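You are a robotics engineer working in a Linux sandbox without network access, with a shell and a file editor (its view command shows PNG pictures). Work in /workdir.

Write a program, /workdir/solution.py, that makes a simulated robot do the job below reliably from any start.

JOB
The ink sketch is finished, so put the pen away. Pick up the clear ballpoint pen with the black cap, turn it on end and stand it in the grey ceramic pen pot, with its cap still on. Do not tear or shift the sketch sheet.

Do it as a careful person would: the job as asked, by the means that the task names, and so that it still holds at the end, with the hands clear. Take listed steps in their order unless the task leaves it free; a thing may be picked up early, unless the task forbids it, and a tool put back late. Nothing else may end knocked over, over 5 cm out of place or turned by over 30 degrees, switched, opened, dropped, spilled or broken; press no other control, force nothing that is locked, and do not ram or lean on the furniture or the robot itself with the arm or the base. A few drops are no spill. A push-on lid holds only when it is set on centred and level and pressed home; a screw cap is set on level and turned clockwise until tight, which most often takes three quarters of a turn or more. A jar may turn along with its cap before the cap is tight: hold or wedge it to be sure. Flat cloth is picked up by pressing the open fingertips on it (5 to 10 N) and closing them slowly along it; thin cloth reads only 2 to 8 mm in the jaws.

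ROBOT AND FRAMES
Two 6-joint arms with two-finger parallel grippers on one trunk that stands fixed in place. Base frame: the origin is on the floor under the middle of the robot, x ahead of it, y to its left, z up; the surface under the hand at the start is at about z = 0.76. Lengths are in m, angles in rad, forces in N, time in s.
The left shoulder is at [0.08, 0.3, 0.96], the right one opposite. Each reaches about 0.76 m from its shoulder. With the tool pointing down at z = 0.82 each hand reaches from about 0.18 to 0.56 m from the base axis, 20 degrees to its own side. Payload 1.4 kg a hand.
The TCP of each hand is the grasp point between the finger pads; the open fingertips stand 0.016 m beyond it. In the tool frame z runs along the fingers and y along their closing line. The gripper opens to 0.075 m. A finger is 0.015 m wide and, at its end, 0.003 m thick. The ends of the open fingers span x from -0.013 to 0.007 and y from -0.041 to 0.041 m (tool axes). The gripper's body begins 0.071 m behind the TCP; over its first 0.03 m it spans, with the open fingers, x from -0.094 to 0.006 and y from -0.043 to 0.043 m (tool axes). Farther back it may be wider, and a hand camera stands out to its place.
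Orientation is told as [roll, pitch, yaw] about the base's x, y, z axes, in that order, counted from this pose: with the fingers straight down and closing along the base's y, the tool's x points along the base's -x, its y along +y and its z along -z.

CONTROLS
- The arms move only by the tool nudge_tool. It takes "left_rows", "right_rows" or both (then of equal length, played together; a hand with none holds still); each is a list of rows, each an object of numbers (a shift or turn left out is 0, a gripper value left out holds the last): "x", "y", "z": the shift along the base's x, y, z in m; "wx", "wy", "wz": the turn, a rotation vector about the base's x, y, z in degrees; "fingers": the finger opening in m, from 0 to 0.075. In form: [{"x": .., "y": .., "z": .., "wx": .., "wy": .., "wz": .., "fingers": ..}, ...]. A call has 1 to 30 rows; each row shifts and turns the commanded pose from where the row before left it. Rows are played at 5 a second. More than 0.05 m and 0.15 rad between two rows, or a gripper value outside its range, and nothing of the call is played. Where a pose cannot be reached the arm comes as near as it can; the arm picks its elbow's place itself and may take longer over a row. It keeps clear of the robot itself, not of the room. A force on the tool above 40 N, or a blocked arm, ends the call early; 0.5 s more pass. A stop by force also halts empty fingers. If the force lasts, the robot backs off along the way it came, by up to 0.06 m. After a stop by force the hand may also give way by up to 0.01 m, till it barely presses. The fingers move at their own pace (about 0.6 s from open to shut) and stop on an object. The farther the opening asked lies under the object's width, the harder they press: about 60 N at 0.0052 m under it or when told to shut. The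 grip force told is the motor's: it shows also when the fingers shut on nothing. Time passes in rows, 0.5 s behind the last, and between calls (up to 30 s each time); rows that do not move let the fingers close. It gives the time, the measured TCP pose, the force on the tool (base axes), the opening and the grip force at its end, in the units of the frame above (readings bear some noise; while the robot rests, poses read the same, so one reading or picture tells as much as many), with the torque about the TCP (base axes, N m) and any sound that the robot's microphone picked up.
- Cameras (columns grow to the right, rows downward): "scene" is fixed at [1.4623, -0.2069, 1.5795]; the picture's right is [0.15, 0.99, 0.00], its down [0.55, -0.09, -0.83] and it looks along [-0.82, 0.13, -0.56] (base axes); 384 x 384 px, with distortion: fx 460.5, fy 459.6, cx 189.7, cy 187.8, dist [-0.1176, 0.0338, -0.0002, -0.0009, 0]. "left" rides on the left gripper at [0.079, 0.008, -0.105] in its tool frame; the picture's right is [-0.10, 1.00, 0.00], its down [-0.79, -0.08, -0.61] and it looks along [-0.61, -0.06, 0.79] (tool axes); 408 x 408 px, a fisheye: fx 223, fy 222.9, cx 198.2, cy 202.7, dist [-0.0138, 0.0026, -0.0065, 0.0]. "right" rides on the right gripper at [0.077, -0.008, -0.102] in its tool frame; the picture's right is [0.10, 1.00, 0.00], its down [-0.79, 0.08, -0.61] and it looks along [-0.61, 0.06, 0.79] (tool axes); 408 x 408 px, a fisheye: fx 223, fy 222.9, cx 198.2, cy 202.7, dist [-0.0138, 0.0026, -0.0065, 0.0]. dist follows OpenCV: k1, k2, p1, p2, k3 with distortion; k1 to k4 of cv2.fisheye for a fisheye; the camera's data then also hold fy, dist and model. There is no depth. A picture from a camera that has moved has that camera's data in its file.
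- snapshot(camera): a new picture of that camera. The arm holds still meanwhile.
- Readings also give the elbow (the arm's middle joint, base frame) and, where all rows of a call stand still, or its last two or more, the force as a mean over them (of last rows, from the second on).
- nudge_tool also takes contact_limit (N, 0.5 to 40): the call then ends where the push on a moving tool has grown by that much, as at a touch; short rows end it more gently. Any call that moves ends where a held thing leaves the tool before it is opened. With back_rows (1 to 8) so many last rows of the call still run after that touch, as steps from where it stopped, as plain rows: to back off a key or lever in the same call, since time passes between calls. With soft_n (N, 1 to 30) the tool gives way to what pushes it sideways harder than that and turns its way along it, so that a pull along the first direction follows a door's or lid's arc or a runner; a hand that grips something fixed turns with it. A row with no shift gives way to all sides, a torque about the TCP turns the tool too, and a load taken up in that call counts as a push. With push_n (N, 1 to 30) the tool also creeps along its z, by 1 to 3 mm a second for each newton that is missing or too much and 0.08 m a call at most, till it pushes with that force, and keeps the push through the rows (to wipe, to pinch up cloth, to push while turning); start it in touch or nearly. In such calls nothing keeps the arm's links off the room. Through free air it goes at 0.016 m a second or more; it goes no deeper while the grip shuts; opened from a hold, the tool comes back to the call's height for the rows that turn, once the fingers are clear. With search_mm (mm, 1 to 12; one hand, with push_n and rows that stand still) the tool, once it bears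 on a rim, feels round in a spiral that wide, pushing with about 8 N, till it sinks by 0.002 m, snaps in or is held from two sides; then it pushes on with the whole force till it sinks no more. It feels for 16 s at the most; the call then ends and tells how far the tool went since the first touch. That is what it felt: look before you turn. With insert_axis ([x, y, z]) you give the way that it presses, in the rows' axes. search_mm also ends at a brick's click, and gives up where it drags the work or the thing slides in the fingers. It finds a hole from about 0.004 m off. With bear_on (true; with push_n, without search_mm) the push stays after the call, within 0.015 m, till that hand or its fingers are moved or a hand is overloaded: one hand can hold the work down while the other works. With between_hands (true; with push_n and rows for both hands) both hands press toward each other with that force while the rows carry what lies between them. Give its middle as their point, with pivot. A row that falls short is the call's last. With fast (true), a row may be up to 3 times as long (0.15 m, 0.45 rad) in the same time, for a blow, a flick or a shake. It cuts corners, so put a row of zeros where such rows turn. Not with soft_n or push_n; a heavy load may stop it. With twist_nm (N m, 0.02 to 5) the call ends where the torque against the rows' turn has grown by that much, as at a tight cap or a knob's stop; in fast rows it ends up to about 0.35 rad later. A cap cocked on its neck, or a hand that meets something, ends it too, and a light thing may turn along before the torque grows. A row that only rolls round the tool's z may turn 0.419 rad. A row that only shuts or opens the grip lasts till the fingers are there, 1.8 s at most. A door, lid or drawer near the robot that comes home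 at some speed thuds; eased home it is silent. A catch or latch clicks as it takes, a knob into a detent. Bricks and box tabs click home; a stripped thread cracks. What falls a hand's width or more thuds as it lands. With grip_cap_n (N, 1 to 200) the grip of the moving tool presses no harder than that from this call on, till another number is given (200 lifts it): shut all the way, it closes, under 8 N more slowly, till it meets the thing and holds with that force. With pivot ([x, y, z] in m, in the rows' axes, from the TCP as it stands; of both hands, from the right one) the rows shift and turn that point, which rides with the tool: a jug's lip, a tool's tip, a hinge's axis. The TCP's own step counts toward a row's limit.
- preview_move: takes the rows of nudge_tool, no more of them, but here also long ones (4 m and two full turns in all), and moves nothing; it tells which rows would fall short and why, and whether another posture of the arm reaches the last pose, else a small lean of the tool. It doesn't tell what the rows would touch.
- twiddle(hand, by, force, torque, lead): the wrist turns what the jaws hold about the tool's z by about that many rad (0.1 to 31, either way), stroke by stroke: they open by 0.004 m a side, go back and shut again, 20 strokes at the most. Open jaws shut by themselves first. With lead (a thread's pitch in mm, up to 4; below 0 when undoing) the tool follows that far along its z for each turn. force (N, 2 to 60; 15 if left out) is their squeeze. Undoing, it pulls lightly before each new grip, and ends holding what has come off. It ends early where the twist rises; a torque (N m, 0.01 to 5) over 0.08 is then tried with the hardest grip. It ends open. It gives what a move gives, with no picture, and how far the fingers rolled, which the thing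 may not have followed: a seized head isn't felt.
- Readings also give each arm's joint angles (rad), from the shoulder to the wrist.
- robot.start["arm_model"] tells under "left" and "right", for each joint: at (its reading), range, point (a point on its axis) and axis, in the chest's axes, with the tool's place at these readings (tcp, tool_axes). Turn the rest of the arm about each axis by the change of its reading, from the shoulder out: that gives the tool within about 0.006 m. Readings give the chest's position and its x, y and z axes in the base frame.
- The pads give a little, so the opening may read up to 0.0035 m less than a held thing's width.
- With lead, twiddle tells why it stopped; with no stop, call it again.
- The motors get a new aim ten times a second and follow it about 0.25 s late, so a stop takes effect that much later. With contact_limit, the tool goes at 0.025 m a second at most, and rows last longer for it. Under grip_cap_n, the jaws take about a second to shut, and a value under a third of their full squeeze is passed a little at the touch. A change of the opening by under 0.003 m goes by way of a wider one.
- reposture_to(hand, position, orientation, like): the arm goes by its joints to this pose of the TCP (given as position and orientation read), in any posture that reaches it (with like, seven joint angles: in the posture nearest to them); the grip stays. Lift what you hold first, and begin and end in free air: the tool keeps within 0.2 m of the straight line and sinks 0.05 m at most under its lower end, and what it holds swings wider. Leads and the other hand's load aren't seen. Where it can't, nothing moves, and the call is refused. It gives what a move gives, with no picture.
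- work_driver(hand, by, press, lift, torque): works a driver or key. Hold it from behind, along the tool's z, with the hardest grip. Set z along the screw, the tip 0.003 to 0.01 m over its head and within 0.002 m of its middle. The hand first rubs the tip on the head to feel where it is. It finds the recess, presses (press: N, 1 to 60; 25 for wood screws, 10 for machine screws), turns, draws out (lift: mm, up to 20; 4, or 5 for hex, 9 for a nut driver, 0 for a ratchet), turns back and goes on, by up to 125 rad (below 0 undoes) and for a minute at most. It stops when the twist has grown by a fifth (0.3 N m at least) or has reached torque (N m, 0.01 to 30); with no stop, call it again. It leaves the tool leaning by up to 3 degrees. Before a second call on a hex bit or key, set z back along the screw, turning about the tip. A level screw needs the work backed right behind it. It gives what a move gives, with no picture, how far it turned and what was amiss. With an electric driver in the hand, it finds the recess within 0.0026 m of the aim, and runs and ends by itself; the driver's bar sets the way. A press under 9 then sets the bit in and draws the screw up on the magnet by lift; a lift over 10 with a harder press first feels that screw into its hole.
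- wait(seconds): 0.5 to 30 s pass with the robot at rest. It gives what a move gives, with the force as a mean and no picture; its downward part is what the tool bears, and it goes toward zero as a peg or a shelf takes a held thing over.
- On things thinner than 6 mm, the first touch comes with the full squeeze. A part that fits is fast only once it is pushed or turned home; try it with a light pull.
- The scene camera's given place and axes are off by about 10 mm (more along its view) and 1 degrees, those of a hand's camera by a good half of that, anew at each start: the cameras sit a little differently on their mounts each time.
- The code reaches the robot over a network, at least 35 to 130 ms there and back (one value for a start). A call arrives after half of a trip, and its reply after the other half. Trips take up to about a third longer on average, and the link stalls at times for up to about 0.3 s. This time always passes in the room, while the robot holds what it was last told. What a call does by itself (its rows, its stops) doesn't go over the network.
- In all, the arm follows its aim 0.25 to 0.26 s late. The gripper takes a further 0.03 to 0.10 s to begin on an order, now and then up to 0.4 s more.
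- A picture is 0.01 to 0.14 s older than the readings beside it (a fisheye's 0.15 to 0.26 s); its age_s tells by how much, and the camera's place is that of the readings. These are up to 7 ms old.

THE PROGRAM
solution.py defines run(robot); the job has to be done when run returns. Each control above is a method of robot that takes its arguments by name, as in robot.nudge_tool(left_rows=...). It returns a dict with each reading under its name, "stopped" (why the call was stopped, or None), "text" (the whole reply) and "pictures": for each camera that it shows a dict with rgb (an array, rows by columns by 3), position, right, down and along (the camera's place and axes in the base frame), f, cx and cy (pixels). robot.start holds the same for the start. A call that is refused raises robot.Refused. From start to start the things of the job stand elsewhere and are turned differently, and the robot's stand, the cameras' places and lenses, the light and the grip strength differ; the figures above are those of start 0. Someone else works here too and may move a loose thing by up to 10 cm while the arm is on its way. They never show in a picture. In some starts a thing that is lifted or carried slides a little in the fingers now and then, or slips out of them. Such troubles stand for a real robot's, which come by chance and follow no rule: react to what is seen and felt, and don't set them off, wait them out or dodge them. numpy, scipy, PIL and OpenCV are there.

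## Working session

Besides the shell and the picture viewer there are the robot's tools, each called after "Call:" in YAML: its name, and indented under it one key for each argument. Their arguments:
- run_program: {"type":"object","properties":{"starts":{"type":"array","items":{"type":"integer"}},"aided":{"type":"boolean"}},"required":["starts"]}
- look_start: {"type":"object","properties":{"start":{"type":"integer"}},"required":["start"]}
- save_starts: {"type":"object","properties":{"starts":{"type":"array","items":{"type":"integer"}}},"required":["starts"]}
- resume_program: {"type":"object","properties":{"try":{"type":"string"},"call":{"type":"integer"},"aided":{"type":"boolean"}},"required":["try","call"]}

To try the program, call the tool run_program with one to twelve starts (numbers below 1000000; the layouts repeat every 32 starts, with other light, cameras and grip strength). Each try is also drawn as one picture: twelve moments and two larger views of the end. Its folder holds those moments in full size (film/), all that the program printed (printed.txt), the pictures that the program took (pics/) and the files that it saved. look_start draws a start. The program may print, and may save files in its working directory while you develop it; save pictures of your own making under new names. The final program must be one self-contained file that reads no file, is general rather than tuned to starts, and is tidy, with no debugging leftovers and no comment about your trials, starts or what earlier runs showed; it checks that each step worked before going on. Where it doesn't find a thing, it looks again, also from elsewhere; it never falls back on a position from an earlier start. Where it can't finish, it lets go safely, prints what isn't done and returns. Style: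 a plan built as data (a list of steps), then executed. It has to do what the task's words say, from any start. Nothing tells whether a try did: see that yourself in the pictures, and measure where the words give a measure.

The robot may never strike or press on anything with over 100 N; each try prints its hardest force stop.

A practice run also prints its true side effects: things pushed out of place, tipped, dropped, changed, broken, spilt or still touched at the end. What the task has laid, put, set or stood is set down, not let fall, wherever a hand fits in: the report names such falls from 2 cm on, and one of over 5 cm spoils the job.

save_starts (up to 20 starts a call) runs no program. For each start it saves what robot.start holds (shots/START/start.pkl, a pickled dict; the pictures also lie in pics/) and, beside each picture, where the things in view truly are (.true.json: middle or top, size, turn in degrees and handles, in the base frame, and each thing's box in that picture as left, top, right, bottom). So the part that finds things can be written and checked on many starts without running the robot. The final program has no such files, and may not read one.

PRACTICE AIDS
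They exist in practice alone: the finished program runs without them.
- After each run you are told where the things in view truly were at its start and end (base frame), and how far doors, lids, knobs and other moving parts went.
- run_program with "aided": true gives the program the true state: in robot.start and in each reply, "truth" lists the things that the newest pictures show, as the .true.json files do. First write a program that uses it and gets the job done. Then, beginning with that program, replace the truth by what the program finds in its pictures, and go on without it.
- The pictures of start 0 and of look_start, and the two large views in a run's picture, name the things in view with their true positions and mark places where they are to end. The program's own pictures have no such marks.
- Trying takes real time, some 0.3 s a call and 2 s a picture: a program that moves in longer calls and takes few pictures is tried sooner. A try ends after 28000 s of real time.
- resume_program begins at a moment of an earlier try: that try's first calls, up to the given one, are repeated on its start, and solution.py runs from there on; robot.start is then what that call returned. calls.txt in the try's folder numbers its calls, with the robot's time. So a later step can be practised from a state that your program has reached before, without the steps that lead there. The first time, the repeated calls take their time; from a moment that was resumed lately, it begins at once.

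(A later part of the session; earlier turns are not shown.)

Call:
run_program:
  starts: [24,25,26,27,28,29,30,31,880005,890012,900020,910009]

```text
start 24: the program ran to its end; ended at 214 s after 155 calls; force stops 0; side effects: none; picture: runs/035_start24/film.png
truly, at the start (base frame, m): ballpoint pen middle [0.512, 0.141, 0.765], turned -51.0 degrees; pen pot middle [0.484, -0.268, 0.805], turned -81.0 degrees; model stand middle [0.519, 0.639, 0.43], turned 0.0 degrees; curtain ring middle [0.405, 0.435, 0.839], slid to 0.0 (shut 0.0, open -0.15); curtain ring middle [0.345, 0.435, 0.839], slid to -0.0 (shut 0.0, open -0.094); curtain ring middle [0.485, 0.435, 0.839], slid to 0.0 (shut 0.0, open -0.226); pen cap middle [0.484, 0.207, 0.766], turned -50.0 degrees; curtain ring middle [0.303, 0.435, 0.839], slid to -0.0 (shut 0.0, open -0.056); block magnet middle [0.46, 0.19, 0.763], turned 3.0 degrees; curtain ring middle [0.26, 0.435, 0.839], slid to -0.0 (shut 0.0, open -0.017); wing nut middle [0.333, -0.12, 0.816], turned 0.0 degrees; washer middle [0.333, -0.12, 0.804], turned 0.0 degrees; washer middle [0.333, -0.12, 0.802], turned 0.0 degrees; hex lock nut middle [0.333, -0.12, 0.797], turned 0.0 degrees; block magnet middle [0.464, -0.137, 0.763], turned 24.0 degrees; curtain ring middle [0.646, 0.435, 0.839], slid to 0.0 (shut 0.0, open -0.379)
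truly, at the end (base frame, m): ballpoint pen middle [0.473, -0.267, 0.826], turned 130.0 degrees; pen pot middle [0.484, -0.268, 0.805], turned -81.0 degrees; model stand middle [0.519, 0.639, 0.43], turned 0.0 degrees; pen cap middle [0.435, -0.267, 0.886], turned 130.0 degrees; curtain ring middle [0.485, 0.435, 0.839], slid to 0.0 (shut 0.0, open -0.226); wing nut middle [0.333, -0.12, 0.816], turned 0.0 degrees; curtain ring middle [0.568, 0.435, 0.839], slid to 0.0 (shut 0.0, open -0.305); model turntable middle [0.45, 0.699, 0.901], turned to 0.0 degrees (shut 0.0, open 90.0); block magnet middle [0.458, 0.031, 0.763], turned 76.0 degrees
truly, parts that move: curtain ring slides from 0 (shut) to -150 (open) mm: 0 at the start, 0 to 0 on the way, 0 at the end; curtain ring slides from 0 (shut) to -94 (open) mm: -0 at the start, -0 to -0 on the way, -0 at the end; curtain ring slides from 0 (shut) to -226 (open) mm: 0 at the start, 0 to 0 on the way, 0 at the end; curtain ring slides from 0 (shut) to -56 (open) mm: -0 at the start, -0 to -0 on the way, -0 at the end; curtain ring slides from 0 (shut) to -17 (open) mm: -0 at the start, -0 to -0 on the way, -0 at the end; curtain ring slides from 0 (shut) to -379 (open) mm: 0 at the start, 0 to 0 on the way, 0 at the end; curtain ring slides from 0 (shut) to -305 (open) mm: 0 at the start, 0 to 0 on the way, 0 at the end; model turntable turns from 0 (shut) to 90 (open) degrees: 0 at the start, 0 to 0 on the way, 0 at the end
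pick: left hand
lay: left hand
pick: right hand
stand: right hand
confirm: right hand
park: right hand
the pen stands in the pot

start 25: the program ran to its end; ended at 208 s after 151 calls; force stops 0; side effects: none; picture: runs/035_start25/film.png
truly, at the start (base frame, m): ballpoint pen middle [0.462, 0.141, 0.765], turned -51.0 degrees; pen pot middle [0.497, -0.249, 0.805], turned 80.0 degrees; model stand middle [0.469, 0.639, 0.43], turned 0.0 degrees; curtain ring middle [0.435, 0.435, 0.839], slid to 0.0 (shut 0.0, open -0.226); curtain ring middle [0.355, 0.435, 0.839], slid to 0.0 (shut 0.0, open -0.15); pen cap middle [0.434, 0.207, 0.766], turned -50.0 degrees; block magnet middle [0.41, 0.19, 0.763], turned 3.0 degrees; curtain ring middle [0.295, 0.435, 0.839], slid to -0.0 (shut 0.0, open -0.094); curtain ring middle [0.518, 0.435, 0.839], slid to 0.0 (shut 0.0, open -0.305); block magnet middle [0.414, -0.137, 0.763], turned 24.0 degrees; curtain ring middle [0.253, 0.435, 0.839], slid to -0.0 (shut 0.0, open -0.056); wing nut middle [0.283, -0.12, 0.816], turned 0.0 degrees; washer middle [0.283, -0.12, 0.804], turned 0.0 degrees; washer middle [0.283, -0.12, 0.802], turned 0.0 degrees; hex lock nut middle [0.283, -0.12, 0.797], turned 0.0 degrees; curtain ring middle [0.596, 0.435, 0.839], slid to 0.0 (shut 0.0, open -0.379)
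truly, at the end (base frame, m): ballpoint pen middle [0.486, -0.252, 0.826], turned 142.0 degrees; pen pot middle [0.497, -0.249, 0.805], turned 80.0 degrees; model stand middle [0.469, 0.639, 0.43], turned 0.0 degrees; pen cap middle [0.448, -0.25, 0.887], turned 142.0 degrees; curtain ring middle [0.295, 0.435, 0.839], slid to -0.0 (shut 0.0, open -0.094); curtain ring middle [0.355, 0.435, 0.839], slid to 0.0 (shut 0.0, open -0.15); curtain ring middle [0.435, 0.435, 0.839], slid to 0.0 (shut 0.0, open -0.226); curtain ring middle [0.518, 0.435, 0.839], slid to 0.0 (shut 0.0, open -0.305); wing nut middle [0.283, -0.12, 0.816], turned 0.0 degrees; washer middle [0.283, -0.12, 0.804], turned 0.0 degrees; block magnet middle [0.41, 0.19, 0.763], turned 3.0 degrees; washer middle [0.283, -0.12, 0.802], turned 0.0 degrees; model turntable middle [0.4, 0.699, 0.901], turned to 0.0 degrees (shut 0.0, open 90.0); block magnet middle [0.408, 0.031, 0.763], turned 76.0 degrees; plaster wedge middle [0.664, 0.552, 0.897], turned 15.0 degrees; push pin middle [0.645, 0.197, 0.773], turned 0.0 degrees
truly, parts that move: curtain ring slides from 0 (shut) to -226 (open) mm: 0 at the start, 0 to 0 on the way, 0 at the end; curtain ring slides from 0 (shut) to -150 (open) mm: 0 at the start, 0 to 0 on the way, 0 at the end; curtain ring slides from 0 (shut) to -94 (open) mm: -0 at the start, -0 to -0 on the way, -0 at the end; curtain ring slides from 0 (shut) to -305 (open) mm: 0 at the start, 0 to 0 on the way, 0 at the end; curtain ring slides from 0 (shut) to -56 (open) mm: -0 at the start, -0 to -0 on the way, -0 at the end; curtain ring slides from 0 (shut) to -379 (open) mm: 0 at the start, 0 to 0 on the way, 0 at the end; model turntable turns from 0 (shut) to 90 (open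) degrees: 0 at the start, 0 to 0 on the way, 0 at the end; curtain ring slides from 0 (shut) to -439 (open) mm: 0 at the start, 0 to 0 on the way, 0 at the end
pick: left hand
lay: left hand
pick: right hand
stand: right hand
confirm: right hand
park: right hand
the pen stands in the pot

start 26: the program ran to its end; ended at 209 s after 156 calls; force stops 0; side effects: none; picture: runs/035_start26/film.png
truly, at the start (base frame, m): ballpoint pen middle [0.512, 0.141, 0.765], turned -51.0 degrees; pen pot middle [0.637, -0.229, 0.805], turned -159.0 degrees; model stand middle [0.519, 0.639, 0.43], turned 0.0 degrees; curtain ring middle [0.405, 0.435, 0.839], slid to 0.0 (shut 0.0, open -0.15); curtain ring middle [0.345, 0.435, 0.839], slid to -0.0 (shut 0.0, open -0.094); curtain ring middle [0.485, 0.435, 0.839], slid to 0.0 (shut 0.0, open -0.226); curtain ring middle [0.303, 0.435, 0.839], slid to -0.0 (shut 0.0, open -0.056); pen cap middle [0.484, 0.207, 0.766], turned -50.0 degrees; block magnet middle [0.46, 0.19, 0.763], turned 3.0 degrees; curtain ring middle [0.26, 0.435, 0.839], slid to -0.0 (shut 0.0, open -0.017); wing nut middle [0.333, -0.12, 0.816], turned 0.0 degrees; washer middle [0.333, -0.12, 0.804], turned 0.0 degrees; washer middle [0.333, -0.12, 0.802], turned 0.0 degrees; hex lock nut middle [0.333, -0.12, 0.797], turned 0.0 degrees; block magnet middle [0.464, -0.137, 0.763], turned 24.0 degrees; block magnet middle [0.457, 0.031, 0.763], turned 76.0 degrees
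truly, at the end (base frame, m): ballpoint pen middle [0.627, -0.231, 0.826], turned -69.0 degrees; pen pot middle [0.637, -0.229, 0.805], turned -159.0 degrees; model stand middle [0.519, 0.639, 0.43], turned 0.0 degrees; curtain ring middle [0.485, 0.435, 0.839], slid to 0.0 (shut 0.0, open -0.226); wing nut middle [0.333, -0.12, 0.816], turned 0.0 degrees; washer middle [0.333, -0.12, 0.804], turned 0.0 degrees; washer middle [0.333, -0.12, 0.802], turned 0.0 degrees; hex lock nut middle [0.333, -0.12, 0.797], turned 0.0 degrees; pen cap middle [0.59, -0.24, 0.887], turned -69.0 degrees; block magnet middle [0.46, 0.189, 0.763], turned 3.0 degrees; curtain ring middle [0.568, 0.435, 0.839], slid to 0.0 (shut 0.0, open -0.305); block magnet middle [0.464, -0.137, 0.763], turned 24.0 degrees; curtain ring middle [0.646, 0.435, 0.839], slid to 0.0 (shut 0.0, open -0.379); pebble middle [0.495, 0.665, 0.917], turned 40.0 degrees; model turntable middle [0.45, 0.699, 0.901], turned to 0.0 degrees (shut 0.0, open 90.0); block magnet middle [0.458, 0.031, 0.763], turned 76.0 degrees
truly, parts that move: curtain ring slides from 0 (shut) to -150 (open) mm: 0 at the start, 0 to 0 on the way, 0 at the end; curtain ring slides from 0 (shut) to -94 (open) mm: -0 at the start, -0 to -0 on the way, -0 at the end; curtain ring slides from 0 (shut) to -226 (open) mm: 0 at the start, 0 to 0 on the way, 0 at the end; curtain ring slides from 0 (shut) to -56 (open) mm: -0 at the start, -0 to -0 on the way, -0 at the end; curtain ring slides from 0 (shut) to -17 (open) mm: -0 at the start, -0 to -0 on the way, -0 at the end; pen drawer slides from 0 (shut) to 300 (open) mm: 0 at the start, 0 to 0 on the way, 0 at the end; curtain ring slides from 0 (shut) to -305 (open) mm: 0 at the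 start, 0 to 0 on the way, 0 at the end; model turntable turns from 0 (shut) to 90 (open) degrees: 0 at the start, 0 to 0 on the way, 0 at the end
pick: left hand
lay: left hand
pick: right hand
stand: right hand
confirm: right hand
park: right hand
the pen stands in the pot

start 27: the program ran to its end; ended at 220 s after 154 calls; force stops 0; side effects: none; picture: runs/035_start27/film.png
truly, at the start (base frame, m): ballpoint pen middle [0.512, 0.141, 0.765], turned -51.0 degrees; pen pot middle [0.397, -0.249, 0.805], turned -91.0 degrees; model stand middle [0.519, 0.639, 0.43], turned 0.0 degrees; curtain ring middle [0.405, 0.435, 0.839], slid to 0.0 (shut 0.0, open -0.15); curtain ring middle [0.345, 0.435, 0.839], slid to -0.0 (shut 0.0, open -0.094); curtain ring middle [0.485, 0.435, 0.839], slid to 0.0 (shut 0.0, open -0.226); curtain ring middle [0.303, 0.435, 0.839], slid to -0.0 (shut 0.0, open -0.056); pen cap middle [0.484, 0.207, 0.766], turned -50.0 degrees; block magnet middle [0.46, 0.19, 0.763], turned 3.0 degrees; curtain ring middle [0.26, 0.435, 0.839], slid to -0.0 (shut 0.0, open -0.017); wing nut middle [0.333, -0.12, 0.816], turned 0.0 degrees; washer middle [0.333, -0.12, 0.804], turned 0.0 degrees; washer middle [0.333, -0.12, 0.802], turned 0.0 degrees; hex lock nut middle [0.333, -0.12, 0.797], turned 0.0 degrees; block magnet middle [0.464, -0.137, 0.763], turned 24.0 degrees; curtain ring middle [0.568, 0.435, 0.839], slid to 0.0 (shut 0.0, open -0.305)
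truly, at the end (base frame, m): ballpoint pen middle [0.396, -0.26, 0.826], turned 125.0 degrees; pen pot middle [0.397, -0.249, 0.805], turned -91.0 degrees; model stand middle [0.519, 0.639, 0.43], turned 0.0 degrees; pen cap middle [0.396, -0.298, 0.886], turned 125.0 degrees; curtain ring middle [0.345, 0.435, 0.839], slid to -0.0 (shut 0.0, open -0.094); curtain ring middle [0.405, 0.435, 0.839], slid to 0.0 (shut 0.0, open -0.15); curtain ring middle [0.485, 0.435, 0.839], slid to 0.0 (shut 0.0, open -0.226); wing nut middle [0.333, -0.12, 0.816], turned 0.0 degrees; washer middle [0.333, -0.12, 0.804], turned 0.0 degrees; washer middle [0.333, -0.12, 0.802], turned 0.0 degrees; hex lock nut middle [0.333, -0.12, 0.797], turned 0.0 degrees; block magnet middle [0.464, -0.137, 0.763], turned 24.0 degrees; pebble middle [0.495, 0.665, 0.917], turned 40.0 degrees; block magnet middle [0.457, 0.031, 0.763], turned 76.0 degrees; model turntable middle [0.45, 0.699, 0.901], turned to 0.0 degrees (shut 0.0, open 90.0)
truly, parts that move: curtain ring slides from 0 (shut) to -150 (open) mm: 0 at the start, 0 to 0 on the way, 0 at the end; curtain ring slides from 0 (shut) to -94 (open) mm: -0 at the start, -0 to -0 on the way, -0 at the end; curtain ring slides from 0 (shut) to -226 (open) mm: 0 at the start, 0 to 0 on the way, 0 at the end; curtain ring slides from 0 (shut) to -56 (open) mm: -0 at the start, -0 to -0 on the way, -0 at the end; curtain ring slides from 0 (shut) to -17 (open) mm: -0 at the start, -0 to -0 on the way, -0 at the end; curtain ring slides from 0 (shut) to -305 (open) mm: 0 at the start, 0 to 0 on the way, 0 at the end; curtain ring slides from 0 (shut) to -379 (open) mm: 0 at the start, 0 to 0 on the way, 0 at the end; curtain ring slides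 from 0 (shut) to -439 (open) mm: 0 at the start, 0 to 0 on the way, 0 at the end
pick: left hand
lay: left hand
pick: left hand
stand: left hand
confirm: left hand
park: left hand
the pen stands in the pot

start 28: the program ran to its end; ended at 205 s after 150 calls; force stops 0; side effects: none; picture: runs/035_start28/film.png
truly, at the start (base frame, m): ballpoint pen middle [0.462, 0.141, 0.765], turned -51.0 degrees; pen pot middle [0.52, -0.286, 0.805], turned -158.0 degrees; model stand middle [0.469, 0.639, 0.43], turned 0.0 degrees; curtain ring middle [0.435, 0.435, 0.839], slid to 0.0 (shut 0.0, open -0.226); curtain ring middle [0.355, 0.435, 0.839], slid to 0.0 (shut 0.0, open -0.15); pen cap middle [0.434, 0.207, 0.766], turned -50.0 degrees; block magnet middle [0.41, 0.19, 0.763], turned 3.0 degrees; curtain ring middle [0.295, 0.435, 0.839], slid to -0.0 (shut 0.0, open -0.094); block magnet middle [0.414, -0.137, 0.763], turned 24.0 degrees; curtain ring middle [0.253, 0.435, 0.839], slid to -0.0 (shut 0.0, open -0.056); wing nut middle [0.283, -0.12, 0.816], turned 0.0 degrees; washer middle [0.283, -0.12, 0.804], turned 0.0 degrees; washer middle [0.283, -0.12, 0.802], turned 0.0 degrees; hex lock nut middle [0.283, -0.12, 0.797], turned 0.0 degrees; curtain ring middle [0.596, 0.435, 0.839], slid to 0.0 (shut 0.0, open -0.379); push pin middle [0.645, 0.197, 0.773], turned 0.0 degrees
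truly, at the end (base frame, m): ballpoint pen middle [0.508, -0.289, 0.826], turned -171.0 degrees; pen pot middle [0.52, -0.286, 0.805], turned -158.0 degrees; model stand middle [0.469, 0.639, 0.43], turned 0.0 degrees; pen cap middle [0.471, -0.281, 0.887], turned -171.0 degrees; curtain ring middle [0.435, 0.435, 0.839], slid to 0.0 (shut 0.0, open -0.226); curtain ring middle [0.518, 0.435, 0.839], slid to 0.0 (shut 0.0, open -0.305); wing nut middle [0.283, -0.12, 0.816], turned 0.0 degrees; washer middle [0.283, -0.12, 0.804], turned 0.0 degrees; block magnet middle [0.41, 0.189, 0.763], turned 3.0 degrees; washer middle [0.283, -0.12, 0.802], turned 0.0 degrees; block magnet middle [0.414, -0.137, 0.763], turned 24.0 degrees; block magnet middle [0.408, 0.031, 0.763], turned 76.0 degrees; plaster wedge middle [0.664, 0.552, 0.897], turned 15.0 degrees; push pin middle [0.645, 0.197, 0.773], turned 0.0 degrees; bud vase middle [0.61, 0.64, 0.935], turned 0.0 degrees; sketch sheet middle [0.525, 0.025, 0.76], its own corners [[0.411, -0.15, 0.76], [0.65, -0.15, 0.76], [0.65, 0.2, 0.76], [0.4, 0.2, 0.76]], 100% lying open
truly, parts that move: curtain ring slides from 0 (shut) to -226 (open) mm: 0 at the start, 0 to 0 on the way, 0 at the end; curtain ring slides from 0 (shut) to -150 (open) mm: 0 at the start, 0 to 0 on the way, 0 at the end; curtain ring slides from 0 (shut) to -94 (open) mm: -0 at the start, -0 to -0 on the way, -0 at the end; curtain ring slides from 0 (shut) to -56 (open) mm: -0 at the start, -0 to -0 on the way, -0 at the end; curtain ring slides from 0 (shut) to -379 (open) mm: 0 at the start, 0 to 0 on the way, 0 at the end; curtain ring slides from 0 (shut) to -305 (open) mm: 0 at the start, 0 to 0 on the way, 0 at the end; model turntable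 turns from 0 (shut) to 90 (open) degrees: 0 at the start, 0 to 0 on the way, 0 at the end; curtain ring slides from 0 (shut) to -439 (open) mm: 0 at the start, 0 to 0 on the way, 0 at the end
pick: left hand
lay: left hand
pick: right hand
stand: right hand
confirm: right hand
park: right hand
the pen stands in the pot

start 29: the program ran to its end; ended at 204 s after 151 calls; force stops 0; side effects: none; picture: runs/035_start29/film.png
truly, at the start (base frame, m): ballpoint pen middle [0.512, 0.141, 0.765], turned -51.0 degrees; pen pot middle [0.394, -0.247, 0.805], turned -75.0 degrees; model stand middle [0.519, 0.639, 0.43], turned 0.0 degrees; curtain ring middle [0.405, 0.435, 0.839], slid to 0.0 (shut 0.0, open -0.15); curtain ring middle [0.345, 0.435, 0.839], slid to -0.0 (shut 0.0, open -0.094); curtain ring middle [0.485, 0.435, 0.839], slid to 0.0 (shut 0.0, open -0.226); curtain ring middle [0.303, 0.435, 0.839], slid to -0.0 (shut 0.0, open -0.056); pen cap middle [0.484, 0.207, 0.766], turned -50.0 degrees; block magnet middle [0.46, 0.19, 0.763], turned 3.0 degrees; curtain ring middle [0.26, 0.435, 0.839], slid to -0.0 (shut 0.0, open -0.017); wing nut middle [0.333, -0.12, 0.816], turned 0.0 degrees; washer middle [0.333, -0.12, 0.804], turned 0.0 degrees; washer middle [0.333, -0.12, 0.802], turned 0.0 degrees; hex lock nut middle [0.333, -0.12, 0.797], turned 0.0 degrees; block magnet middle [0.464, -0.137, 0.763], turned 24.0 degrees; curtain ring middle [0.646, 0.435, 0.839], slid to 0.0 (shut 0.0, open -0.379)
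truly, at the end (base frame, m): ballpoint pen middle [0.387, -0.239, 0.826], turned 68.0 degrees; pen pot middle [0.394, -0.247, 0.805], turned -75.0 degrees; model stand middle [0.519, 0.639, 0.43], turned 0.0 degrees; pen cap middle [0.365, -0.207, 0.886], turned 68.0 degrees; curtain ring middle [0.303, 0.435, 0.839], slid to -0.0 (shut 0.0, open -0.056); curtain ring middle [0.345, 0.435, 0.839], slid to -0.0 (shut 0.0, open -0.094); curtain ring middle [0.26, 0.435, 0.839], slid to -0.0 (shut 0.0, open -0.017); curtain ring middle [0.405, 0.435, 0.839], slid to 0.0 (shut 0.0, open -0.15); curtain ring middle [0.485, 0.435, 0.839], slid to 0.0 (shut 0.0, open -0.226); wing nut middle [0.333, -0.12, 0.816], turned 0.0 degrees; washer middle [0.333, -0.12, 0.804], turned 0.0 degrees; washer middle [0.333, -0.12, 0.802], turned 0.0 degrees; hex lock nut middle [0.333, -0.12, 0.797], turned 0.0 degrees; curtain ring middle [0.568, 0.435, 0.839], slid to 0.0 (shut 0.0, open -0.305); block magnet middle [0.464, -0.137, 0.763], turned 24.0 degrees; model turntable middle [0.45, 0.699, 0.901], turned to 0.0 degrees (shut 0.0, open 90.0)
truly, parts that move: curtain ring slides from 0 (shut) to -150 (open) mm: 0 at the start, 0 to 0 on the way, 0 at the end; curtain ring slides from 0 (shut) to -94 (open) mm: -0 at the start, -0 to -0 on the way, -0 at the end; curtain ring slides from 0 (shut) to -226 (open) mm: 0 at the start, 0 to 0 on the way, 0 at the end; curtain ring slides from 0 (shut) to -56 (open) mm: -0 at the start, -0 to -0 on the way, -0 at the end; curtain ring slides from 0 (shut) to -17 (open) mm: -0 at the start, -0 to -0 on the way, -0 at the end; curtain ring slides from 0 (shut) to -379 (open) mm: 0 at the start, 0 to 0 on the way, 0 at the end; curtain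 ring slides from 0 (shut) to -305 (open) mm: 0 at the start, 0 to 0 on the way, 0 at the end; model turntable turns from 0 (shut) to 90 (open) degrees: 0 at the start, 0 to 0 on the way, 0 at the end
pick: left hand
lay: left hand
pick: left hand
stand: left hand
confirm: left hand
park: left hand
the pen stands in the pot

start 30: the program ran to its end; ended at 219 s after 157 calls; force stops 0; side effects: none; picture: runs/035_start30/film.png
truly, at the start (base frame, m): ballpoint pen middle [0.462, 0.141, 0.765], turned -51.0 degrees; pen pot middle [0.36, -0.232, 0.805], turned -163.0 degrees; model stand middle [0.469, 0.639, 0.43], turned 0.0 degrees; curtain ring middle [0.435, 0.435, 0.839], slid to 0.0 (shut 0.0, open -0.226); curtain ring middle [0.355, 0.435, 0.839], slid to 0.0 (shut 0.0, open -0.15); pen cap middle [0.434, 0.207, 0.766], turned -50.0 degrees; block magnet middle [0.41, 0.19, 0.763], turned 3.0 degrees; curtain ring middle [0.295, 0.435, 0.839], slid to -0.0 (shut 0.0, open -0.094); curtain ring middle [0.518, 0.435, 0.839], slid to 0.0 (shut 0.0, open -0.305); curtain ring middle [0.253, 0.435, 0.839], slid to -0.0 (shut 0.0, open -0.056); block magnet middle [0.414, -0.137, 0.763], turned 24.0 degrees; wing nut middle [0.283, -0.12, 0.816], turned 0.0 degrees; washer middle [0.283, -0.12, 0.804], turned 0.0 degrees; washer middle [0.283, -0.12, 0.802], turned 0.0 degrees; hex lock nut middle [0.283, -0.12, 0.797], turned 0.0 degrees; curtain ring middle [0.596, 0.435, 0.839], slid to 0.0 (shut 0.0, open -0.379)
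truly, at the end (base frame, m): ballpoint pen middle [0.357, -0.243, 0.826], turned 79.0 degrees; pen pot middle [0.36, -0.232, 0.805], turned -163.0 degrees; model stand middle [0.469, 0.639, 0.43], turned 0.0 degrees; pen cap middle [0.341, -0.277, 0.886], turned 79.0 degrees; curtain ring middle [0.355, 0.435, 0.839], slid to 0.0 (shut 0.0, open -0.15); curtain ring middle [0.435, 0.435, 0.839], slid to 0.0 (shut 0.0, open -0.226); curtain ring middle [0.518, 0.435, 0.839], slid to 0.0 (shut 0.0, open -0.305); wing nut middle [0.283, -0.12, 0.816], turned 0.0 degrees; washer middle [0.283, -0.12, 0.804], turned 0.0 degrees; washer middle [0.283, -0.12, 0.802], turned 0.0 degrees; hex lock nut middle [0.283, -0.12, 0.797], turned 0.0 degrees; block magnet middle [0.414, -0.137, 0.763], turned 24.0 degrees; pebble middle [0.445, 0.665, 0.917], turned 40.0 degrees; model turntable middle [0.4, 0.699, 0.901], turned to 0.0 degrees (shut 0.0, open 90.0); plaster wedge middle [0.664, 0.552, 0.897], turned 15.0 degrees; push pin middle [0.646, -0.145, 0.773], turned 0.0 degrees
truly, parts that move: curtain ring slides from 0 (shut) to -226 (open) mm: 0 at the start, 0 to 0 on the way, 0 at the end; curtain ring slides from 0 (shut) to -150 (open) mm: 0 at the start, 0 to 0 on the way, 0 at the end; curtain ring slides from 0 (shut) to -94 (open) mm: -0 at the start, -0 to -0 on the way, -0 at the end; curtain ring slides from 0 (shut) to -305 (open) mm: 0 at the start, 0 to 0 on the way, 0 at the end; curtain ring slides from 0 (shut) to -56 (open) mm: -0 at the start, -0 to -0 on the way, -0 at the end; curtain ring slides from 0 (shut) to -379 (open) mm: 0 at the start, 0 to 0 on the way, 0 at the end; model turntable turns from 0 (shut) to 90 (open) degrees: 0 at the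 start, 0 to 0 on the way, 0 at the end; curtain ring slides from 0 (shut) to -439 (open) mm: 0 at the start, 0 to 0 on the way, 0 at the end
pick: left hand
lay: left hand
pick: left hand
stand: left hand
confirm: left hand
park: left hand
the pen stands in the pot

start 31: the program ran to its end; ended at 819 s after 385 calls; force stops 0; side effects: none; picture: runs/035_start31/film.png
truly, at the start (base frame, m): ballpoint pen middle [0.462, 0.141, 0.765], turned -51.0 degrees; pen pot middle [0.383, -0.287, 0.805], turned 0.0 degrees; model stand middle [0.469, 0.639, 0.43], turned 0.0 degrees; curtain ring middle [0.435, 0.435, 0.839], slid to 0.0 (shut 0.0, open -0.226); curtain ring middle [0.355, 0.435, 0.839], slid to 0.0 (shut 0.0, open -0.15); pen cap middle [0.434, 0.207, 0.766], turned -50.0 degrees; block magnet middle [0.41, 0.19, 0.763], turned 3.0 degrees; curtain ring middle [0.295, 0.435, 0.839], slid to -0.0 (shut 0.0, open -0.094); block magnet middle [0.414, -0.137, 0.763], turned 24.0 degrees; curtain ring middle [0.253, 0.435, 0.839], slid to -0.0 (shut 0.0, open -0.056); wing nut middle [0.283, -0.12, 0.816], turned 0.0 degrees; washer middle [0.283, -0.12, 0.804], turned 0.0 degrees; washer middle [0.283, -0.12, 0.802], turned 0.0 degrees; hex lock nut middle [0.283, -0.12, 0.797], turned 0.0 degrees; curtain ring middle [0.21, 0.435, 0.839], slid to -0.0 (shut 0.0, open -0.017); push pin middle [0.645, 0.197, 0.773], turned 0.0 degrees
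truly, at the end (base frame, m): ballpoint pen middle [0.391, -0.294, 0.826], turned 43.0 degrees; pen pot middle [0.383, -0.287, 0.805], turned 0.0 degrees; model stand middle [0.469, 0.639, 0.43], turned 0.0 degrees; pen cap middle [0.414, -0.324, 0.887], turned 43.0 degrees; curtain ring middle [0.295, 0.435, 0.839], slid to -0.0 (shut 0.0, open -0.094); curtain ring middle [0.355, 0.435, 0.839], slid to 0.0 (shut 0.0, open -0.15); curtain ring middle [0.253, 0.435, 0.839], slid to -0.0 (shut 0.0, open -0.056); curtain ring middle [0.21, 0.435, 0.839], slid to -0.0 (shut 0.0, open -0.017); curtain ring middle [0.518, 0.435, 0.839], slid to 0.0 (shut 0.0, open -0.305); wing nut middle [0.283, -0.12, 0.816], turned 0.0 degrees; washer middle [0.283, -0.12, 0.804], turned 0.0 degrees; washer middle [0.283, -0.12, 0.802], turned 0.0 degrees; block magnet middle [0.41, 0.189, 0.763], turned 3.0 degrees; curtain ring middle [0.596, 0.435, 0.839], slid to 0.0 (shut 0.0, open -0.379); pebble middle [0.445, 0.665, 0.917], turned 40.0 degrees; model turntable middle [0.4, 0.699, 0.901], turned to 0.0 degrees (shut 0.0, open 90.0)
truly, parts that move: curtain ring slides from 0 (shut) to -226 (open) mm: 0 at the start, 0 to 0 on the way, 0 at the end; curtain ring slides from 0 (shut) to -150 (open) mm: 0 at the start, 0 to 0 on the way, 0 at the end; curtain ring slides from 0 (shut) to -94 (open) mm: -0 at the start, -0 to -0 on the way, -0 at the end; curtain ring slides from 0 (shut) to -56 (open) mm: -0 at the start, -0 to -0 on the way, -0 at the end; curtain ring slides from 0 (shut) to -17 (open) mm: -0 at the start, -0 to -0 on the way, -0 at the end; curtain ring slides from 0 (shut) to -305 (open) mm: 0 at the start, 0 to 0 on the way, 0 at the end; curtain ring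 slides from 0 (shut) to -379 (open) mm: 0 at the start, 0 to 0 on the way, 0 at the end; model turntable turns from 0 (shut) to 90 (open) degrees: 0 at the start, 0 to 0 on the way, 0 at the end
pick: left hand
lay: left hand
pick: right hand
stand: right hand
setback: the right hand did not finish its move (out of reach)
setback: no way to take the pen to the pot was found
setback: no way to take the pen to the pot was found
setback: no way to take the pen to the pot was found
setback: no way to take the pen to the pot was found
setback: no way to take the pen to the pot was found
setback: no way to take the pen to the pot was found
setback: no way to take the pen to the pot was found
setback: no way to take the pen to the pot was found
pick: left hand
setback: the pen is not where it was seen
park: left hand
park: right hand
park: left hand
park: right hand
park: left hand
park: right hand
not done: the pen does not stand in the pot

start 880005: the program ran to its end; ended at 245 s after 190 calls; force stops 0; side effects: none; picture: runs/035_start880005/film.png
truly, at the start (base frame, m): ballpoint pen middle [0.263, 0.391, 0.765], turned -6.0 degrees; pen pot middle [0.548, 0.016, 0.805], turned 26.0 degrees; sketch sheet middle [0.389, 0.354, 0.76], its own corners [[0.432, 0.149, 0.76], [0.601, 0.318, 0.76], [0.354, 0.566, 0.76], [0.177, 0.389, 0.76]], 100% lying open; block magnet middle [0.301, 0.275, 0.763], turned 121.0 degrees; block magnet middle [0.425, 0.16, 0.763], turned 69.0 degrees; push pin middle [0.595, 0.319, 0.773], turned 45.0 degrees; wing nut middle [0.32, 0.08, 0.816], turned 45.0 degrees; washer middle [0.32, 0.08, 0.804], turned 45.0 degrees; washer middle [0.32, 0.08, 0.802], turned 45.0 degrees; hex lock nut middle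 [0.32, 0.08, 0.797], turned 45.0 degrees; pen cap middle [0.196, 0.418, 0.766], turned -5.0 degrees; push pin middle [0.352, 0.56, 0.773], turned 45.0 degrees; push pin middle [0.574, 0.547, 0.769], turned -65.0 degrees; pin dish middle [0.573, 0.559, 0.767], turned 45.0 degrees; eraser middle [0.675, 0.463, 0.766], turned 115.0 degrees; push pin middle [0.571, 0.57, 0.769], turned 150.0 degrees
truly, at the end (base frame, m): ballpoint pen middle [0.54, 0.023, 0.826], turned 47.0 degrees; pen pot middle [0.548, 0.016, 0.805], turned 26.0 degrees; block magnet middle [0.301, 0.275, 0.763], turned 121.0 degrees; sketch sheet middle [0.389, 0.354, 0.76], its own corners [[0.432, 0.149, 0.76], [0.601, 0.318, 0.76], [0.354, 0.566, 0.76], [0.177, 0.389, 0.76]], 100% lying open; wing nut middle [0.32, 0.08, 0.816], turned 45.0 degrees; washer middle [0.32, 0.08, 0.804], turned 45.0 degrees; washer middle [0.32, 0.08, 0.802], turned 45.0 degrees; hex lock nut middle [0.32, 0.08, 0.797], turned 45.0 degrees; pen cap middle [0.509, 0.047, 0.887], turned 47.0 degrees; pin dish middle [0.573, 0.559, 0.767], turned 45.0 degrees
truly, parts that move: desk lamp switch turns from -22 (shut) to 22 (open) degrees: -22 at the start, -22 to -22 on the way, -22 at the end; curtain ring slides from 0 (shut) to -226 (open) mm: 0 at the start, 0 to 0 on the way, 0 at the end; curtain ring slides from 0 (shut) to -305 (open) mm: 0 at the start, 0 to 0 on the way, 0 at the end; desk lamp arm turns from 0 (shut) to 120 (open) degrees: 0 at the start, 0 to 0 on the way, 0 at the end
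pick: left hand
lay: left hand
pick: left hand
stand: left hand
setback: the pot is not where it was seen
stand: left hand
confirm: left hand
park: left hand
the pen stands in the pot

start 890012: the program ran to its end; ended at 201 s after 148 calls; force stops 0; side effects: none; picture: runs/035_start890012/film.png
truly, at the start (base frame, m): ballpoint pen middle [0.462, 0.141, 0.765], turned -51.0 degrees; pen pot middle [0.52, -0.286, 0.805], turned -158.0 degrees; model stand middle [0.469, 0.639, 0.43], turned 0.0 degrees; curtain ring middle [0.435, 0.435, 0.839], slid to 0.0 (shut 0.0, open -0.226); curtain ring middle [0.355, 0.435, 0.839], slid to 0.0 (shut 0.0, open -0.15); pen cap middle [0.434, 0.207, 0.766], turned -50.0 degrees; block magnet middle [0.41, 0.19, 0.763], turned 3.0 degrees; curtain ring middle [0.295, 0.435, 0.839], slid to -0.0 (shut 0.0, open -0.094); block magnet middle [0.414, -0.137, 0.763], turned 24.0 degrees; curtain ring middle [0.253, 0.435, 0.839], slid to -0.0 (shut 0.0, open -0.056); wing nut middle [0.283, -0.12, 0.816], turned 0.0 degrees; washer middle [0.283, -0.12, 0.804], turned 0.0 degrees; washer middle [0.283, -0.12, 0.802], turned 0.0 degrees; hex lock nut middle [0.283, -0.12, 0.797], turned 0.0 degrees; curtain ring middle [0.21, 0.435, 0.839], slid to -0.0 (shut 0.0, open -0.017); curtain ring middle [0.596, 0.435, 0.839], slid to 0.0 (shut 0.0, open -0.379)
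truly, at the end (base frame, m): ballpoint pen middle [0.508, -0.291, 0.826], turned -170.0 degrees; pen pot middle [0.52, -0.286, 0.805], turned -158.0 degrees; model stand middle [0.469, 0.639, 0.43], turned 0.0 degrees; curtain ring middle [0.295, 0.435, 0.839], slid to -0.0 (shut 0.0, open -0.094); pen cap middle [0.472, -0.283, 0.888], turned -170.0 degrees; curtain ring middle [0.355, 0.435, 0.839], slid to 0.0 (shut 0.0, open -0.15); curtain ring middle [0.253, 0.435, 0.839], slid to -0.0 (shut 0.0, open -0.056); curtain ring middle [0.21, 0.435, 0.839], slid to -0.0 (shut 0.0, open -0.017); curtain ring middle [0.435, 0.435, 0.839], slid to 0.0 (shut 0.0, open -0.226); curtain ring middle [0.518, 0.435, 0.839], slid to 0.0 (shut 0.0, open -0.305); wing nut middle [0.283, -0.12, 0.816], turned 0.0 degrees; washer middle [0.283, -0.12, 0.804], turned 0.0 degrees; block magnet middle [0.409, 0.189, 0.763], turned 3.0 degrees; washer middle [0.283, -0.12, 0.802], turned 0.0 degrees; block magnet middle [0.407, 0.031, 0.763], turned 76.0 degrees; plaster wedge middle [0.664, 0.552, 0.897], turned 15.0 degrees
truly, parts that move: curtain ring slides from 0 (shut) to -226 (open) mm: 0 at the start, 0 to 0 on the way, 0 at the end; curtain ring slides from 0 (shut) to -150 (open) mm: 0 at the start, 0 to 0 on the way, 0 at the end; curtain ring slides from 0 (shut) to -94 (open) mm: -0 at the start, -0 to -0 on the way, -0 at the end; curtain ring slides from 0 (shut) to -56 (open) mm: -0 at the start, -0 to -0 on the way, -0 at the end; curtain ring slides from 0 (shut) to -17 (open) mm: -0 at the start, -0 to -0 on the way, -0 at the end; curtain ring slides from 0 (shut) to -379 (open) mm: 0 at the start, 0 to 0 on the way, 0 at the end; curtain ring slides from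 0 (shut) to -305 (open) mm: 0 at the start, 0 to 0 on the way, 0 at the end; model turntable turns from 0 (shut) to 90 (open) degrees: 0 at the start, 0 to 0 on the way, 0 at the end
pick: left hand
lay: left hand
pick: right hand
stand: right hand
confirm: right hand
park: right hand
the pen stands in the pot

start 900020: the program ran to its end; ended at 218 s after 155 calls; force stops 0; side effects: none; picture: runs/035_start900020/film.png
truly, at the start (base frame, m): ballpoint pen middle [0.263, 0.391, 0.765], turned -6.0 degrees; pen pot middle [0.544, 0.025, 0.805], turned -20.0 degrees; model stand middle [-0.085, 0.748, 0.43], turned 45.0 degrees; sketch sheet middle [0.389, 0.354, 0.76], its own corners [[0.432, 0.149, 0.76], [0.601, 0.318, 0.76], [0.354, 0.566, 0.76], [0.177, 0.389, 0.76]], 100% lying open; block magnet middle [0.301, 0.275, 0.763], turned 121.0 degrees; block magnet middle [0.425, 0.16, 0.763], turned 69.0 degrees; push pin middle [0.595, 0.319, 0.773], turned 45.0 degrees; wing nut middle [0.32, 0.08, 0.816], turned 45.0 degrees; washer middle [0.32, 0.08, 0.804], turned 45.0 degrees; washer middle [0.32, 0.08, 0.802], turned 45.0 degrees; hex lock nut middle [0.32, 0.08, 0.797], turned 45.0 degrees; pen cap middle [0.196, 0.418, 0.766], turned -5.0 degrees; push pin middle [0.352, 0.56, 0.773], turned 45.0 degrees; push pin middle [0.574, 0.547, 0.769], turned -65.0 degrees; pin dish middle [0.573, 0.559, 0.767], turned 45.0 degrees; eraser middle [0.675, 0.463, 0.766], turned 115.0 degrees
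truly, at the end (base frame, m): ballpoint pen middle [0.533, 0.024, 0.826], turned 173.0 degrees; pen pot middle [0.544, 0.025, 0.805], turned -20.0 degrees; model stand middle [-0.085, 0.748, 0.43], turned 45.0 degrees; block magnet middle [0.301, 0.275, 0.763], turned 121.0 degrees; sketch sheet middle [0.389, 0.354, 0.76], its own corners [[0.432, 0.149, 0.76], [0.601, 0.318, 0.76], [0.354, 0.566, 0.76], [0.177, 0.389, 0.76]], 100% lying open; wing nut middle [0.32, 0.08, 0.816], turned 45.0 degrees; push pin middle [0.352, 0.56, 0.773], turned 45.0 degrees; hex lock nut middle [0.32, 0.08, 0.797], turned 45.0 degrees; pen cap middle [0.496, 0.032, 0.887], turned 173.0 degrees; desk lamp switch middle [0.444, 0.656, 0.831], turned to -22.0 degrees (shut -22.0, open 22.0); pin dish middle [0.573, 0.559, 0.767], turned 45.0 degrees
truly, parts that move: desk lamp switch turns from -22 (shut) to 22 (open) degrees: -22 at the start, -22 to -22 on the way, -22 at the end; curtain ring slides from 0 (shut) to -226 (open) mm: 0 at the start, 0 to 0 on the way, -0 at the end; curtain ring slides from 0 (shut) to -94 (open) mm: -0 at the start, -0 to -0 on the way, -0 at the end; desk lamp arm turns from 0 (shut) to 120 (open) degrees: 0 at the start, 0 to 0 on the way, 0 at the end; curtain ring slides from 0 (shut) to -56 (open) mm: -0 at the start, -0 to -0 on the way, -0 at the end; curtain ring slides from 0 (shut) to -17 (open) mm: -0 at the start, -0 to -0 on the way, -0 at the end; curtain ring slides from 0 (shut) to -150 (open) mm: 0 at the start, 0 to 0 on the way, 0 at the end
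pick: left hand
lay: left hand
pick: left hand
stand: left hand
confirm: left hand
park: left hand
the pen stands in the pot

start 910009: the program ran to its end; ended at 225 s after 154 calls; force stops 0; side effects: none; picture: runs/035_start910009/film.png
truly, at the start (base frame, m): ballpoint pen middle [0.462, 0.141, 0.765], turned -51.0 degrees; pen pot middle [0.497, -0.249, 0.805], turned 80.0 degrees; model stand middle [0.469, 0.639, 0.43], turned 0.0 degrees; curtain ring middle [0.435, 0.435, 0.839], slid to 0.0 (shut 0.0, open -0.226); curtain ring middle [0.355, 0.435, 0.839], slid to 0.0 (shut 0.0, open -0.15); pen cap middle [0.434, 0.207, 0.766], turned -50.0 degrees; block magnet middle [0.41, 0.19, 0.763], turned 3.0 degrees; curtain ring middle [0.295, 0.435, 0.839], slid to -0.0 (shut 0.0, open -0.094); curtain ring middle [0.253, 0.435, 0.839], slid to -0.0 (shut 0.0, open -0.056); block magnet middle [0.414, -0.137, 0.763], turned 24.0 degrees; wing nut middle [0.283, -0.12, 0.816], turned 0.0 degrees; washer middle [0.283, -0.12, 0.804], turned 0.0 degrees; washer middle [0.283, -0.12, 0.802], turned 0.0 degrees; hex lock nut middle [0.283, -0.12, 0.797], turned 0.0 degrees; curtain ring middle [0.596, 0.435, 0.839], slid to 0.0 (shut 0.0, open -0.379); push pin middle [0.645, 0.197, 0.773], turned 0.0 degrees
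truly, at the end (base frame, m): ballpoint pen middle [0.472, -0.249, 0.836], turned -179.0 degrees; pen pot middle [0.496, -0.248, 0.805], turned 79.0 degrees; model stand middle [0.469, 0.639, 0.43], turned 0.0 degrees; pen cap middle [0.459, -0.247, 0.906], turned -179.0 degrees; curtain ring middle [0.295, 0.435, 0.839], slid to -0.0 (shut 0.0, open -0.094); curtain ring middle [0.253, 0.435, 0.839], slid to -0.0 (shut 0.0, open -0.056); curtain ring middle [0.435, 0.435, 0.839], slid to 0.0 (shut 0.0, open -0.226); curtain ring middle [0.518, 0.435, 0.839], slid to 0.0 (shut 0.0, open -0.305); wing nut middle [0.283, -0.12, 0.816], turned 0.0 degrees; block magnet middle [0.41, 0.19, 0.763], turned 3.0 degrees; washer middle [0.283, -0.12, 0.804], turned 0.0 degrees; washer middle [0.283, -0.12, 0.802], turned 0.0 degrees; model turntable middle [0.4, 0.699, 0.901], turned to 0.0 degrees (shut 0.0, open 90.0); block magnet middle [0.408, 0.031, 0.763], turned 76.0 degrees; plaster wedge middle [0.664, 0.552, 0.897], turned 15.0 degrees; push pin middle [0.645, 0.197, 0.773], turned 0.0 degrees
truly, parts that move: curtain ring slides from 0 (shut) to -226 (open) mm: 0 at the start, 0 to 0 on the way, 0 at the end; curtain ring slides from 0 (shut) to -150 (open) mm: 0 at the start, 0 to 0 on the way, 0 at the end; curtain ring slides from 0 (shut) to -94 (open) mm: -0 at the start, -0 to -0 on the way, -0 at the end; curtain ring slides from 0 (shut) to -56 (open) mm: -0 at the start, -0 to -0 on the way, -0 at the end; curtain ring slides from 0 (shut) to -379 (open) mm: 0 at the start, 0 to 0 on the way, 0 at the end; model turntable turns from 0 (shut) to 90 (open) degrees: 0 at the start, 0 to 0 on the way, 0 at the end; curtain ring slides from 0 (shut) to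 -305 (open) mm: 0 at the start, 0 to 0 on the way, 0 at the end; curtain ring slides from 0 (shut) to -439 (open) mm: 0 at the start, 0 to 0 on the way, 0 at the end
pick: left hand
lay: left hand
pick: right hand
stand: right hand
confirm: right hand
park: right hand
the pen stands in the pot
```

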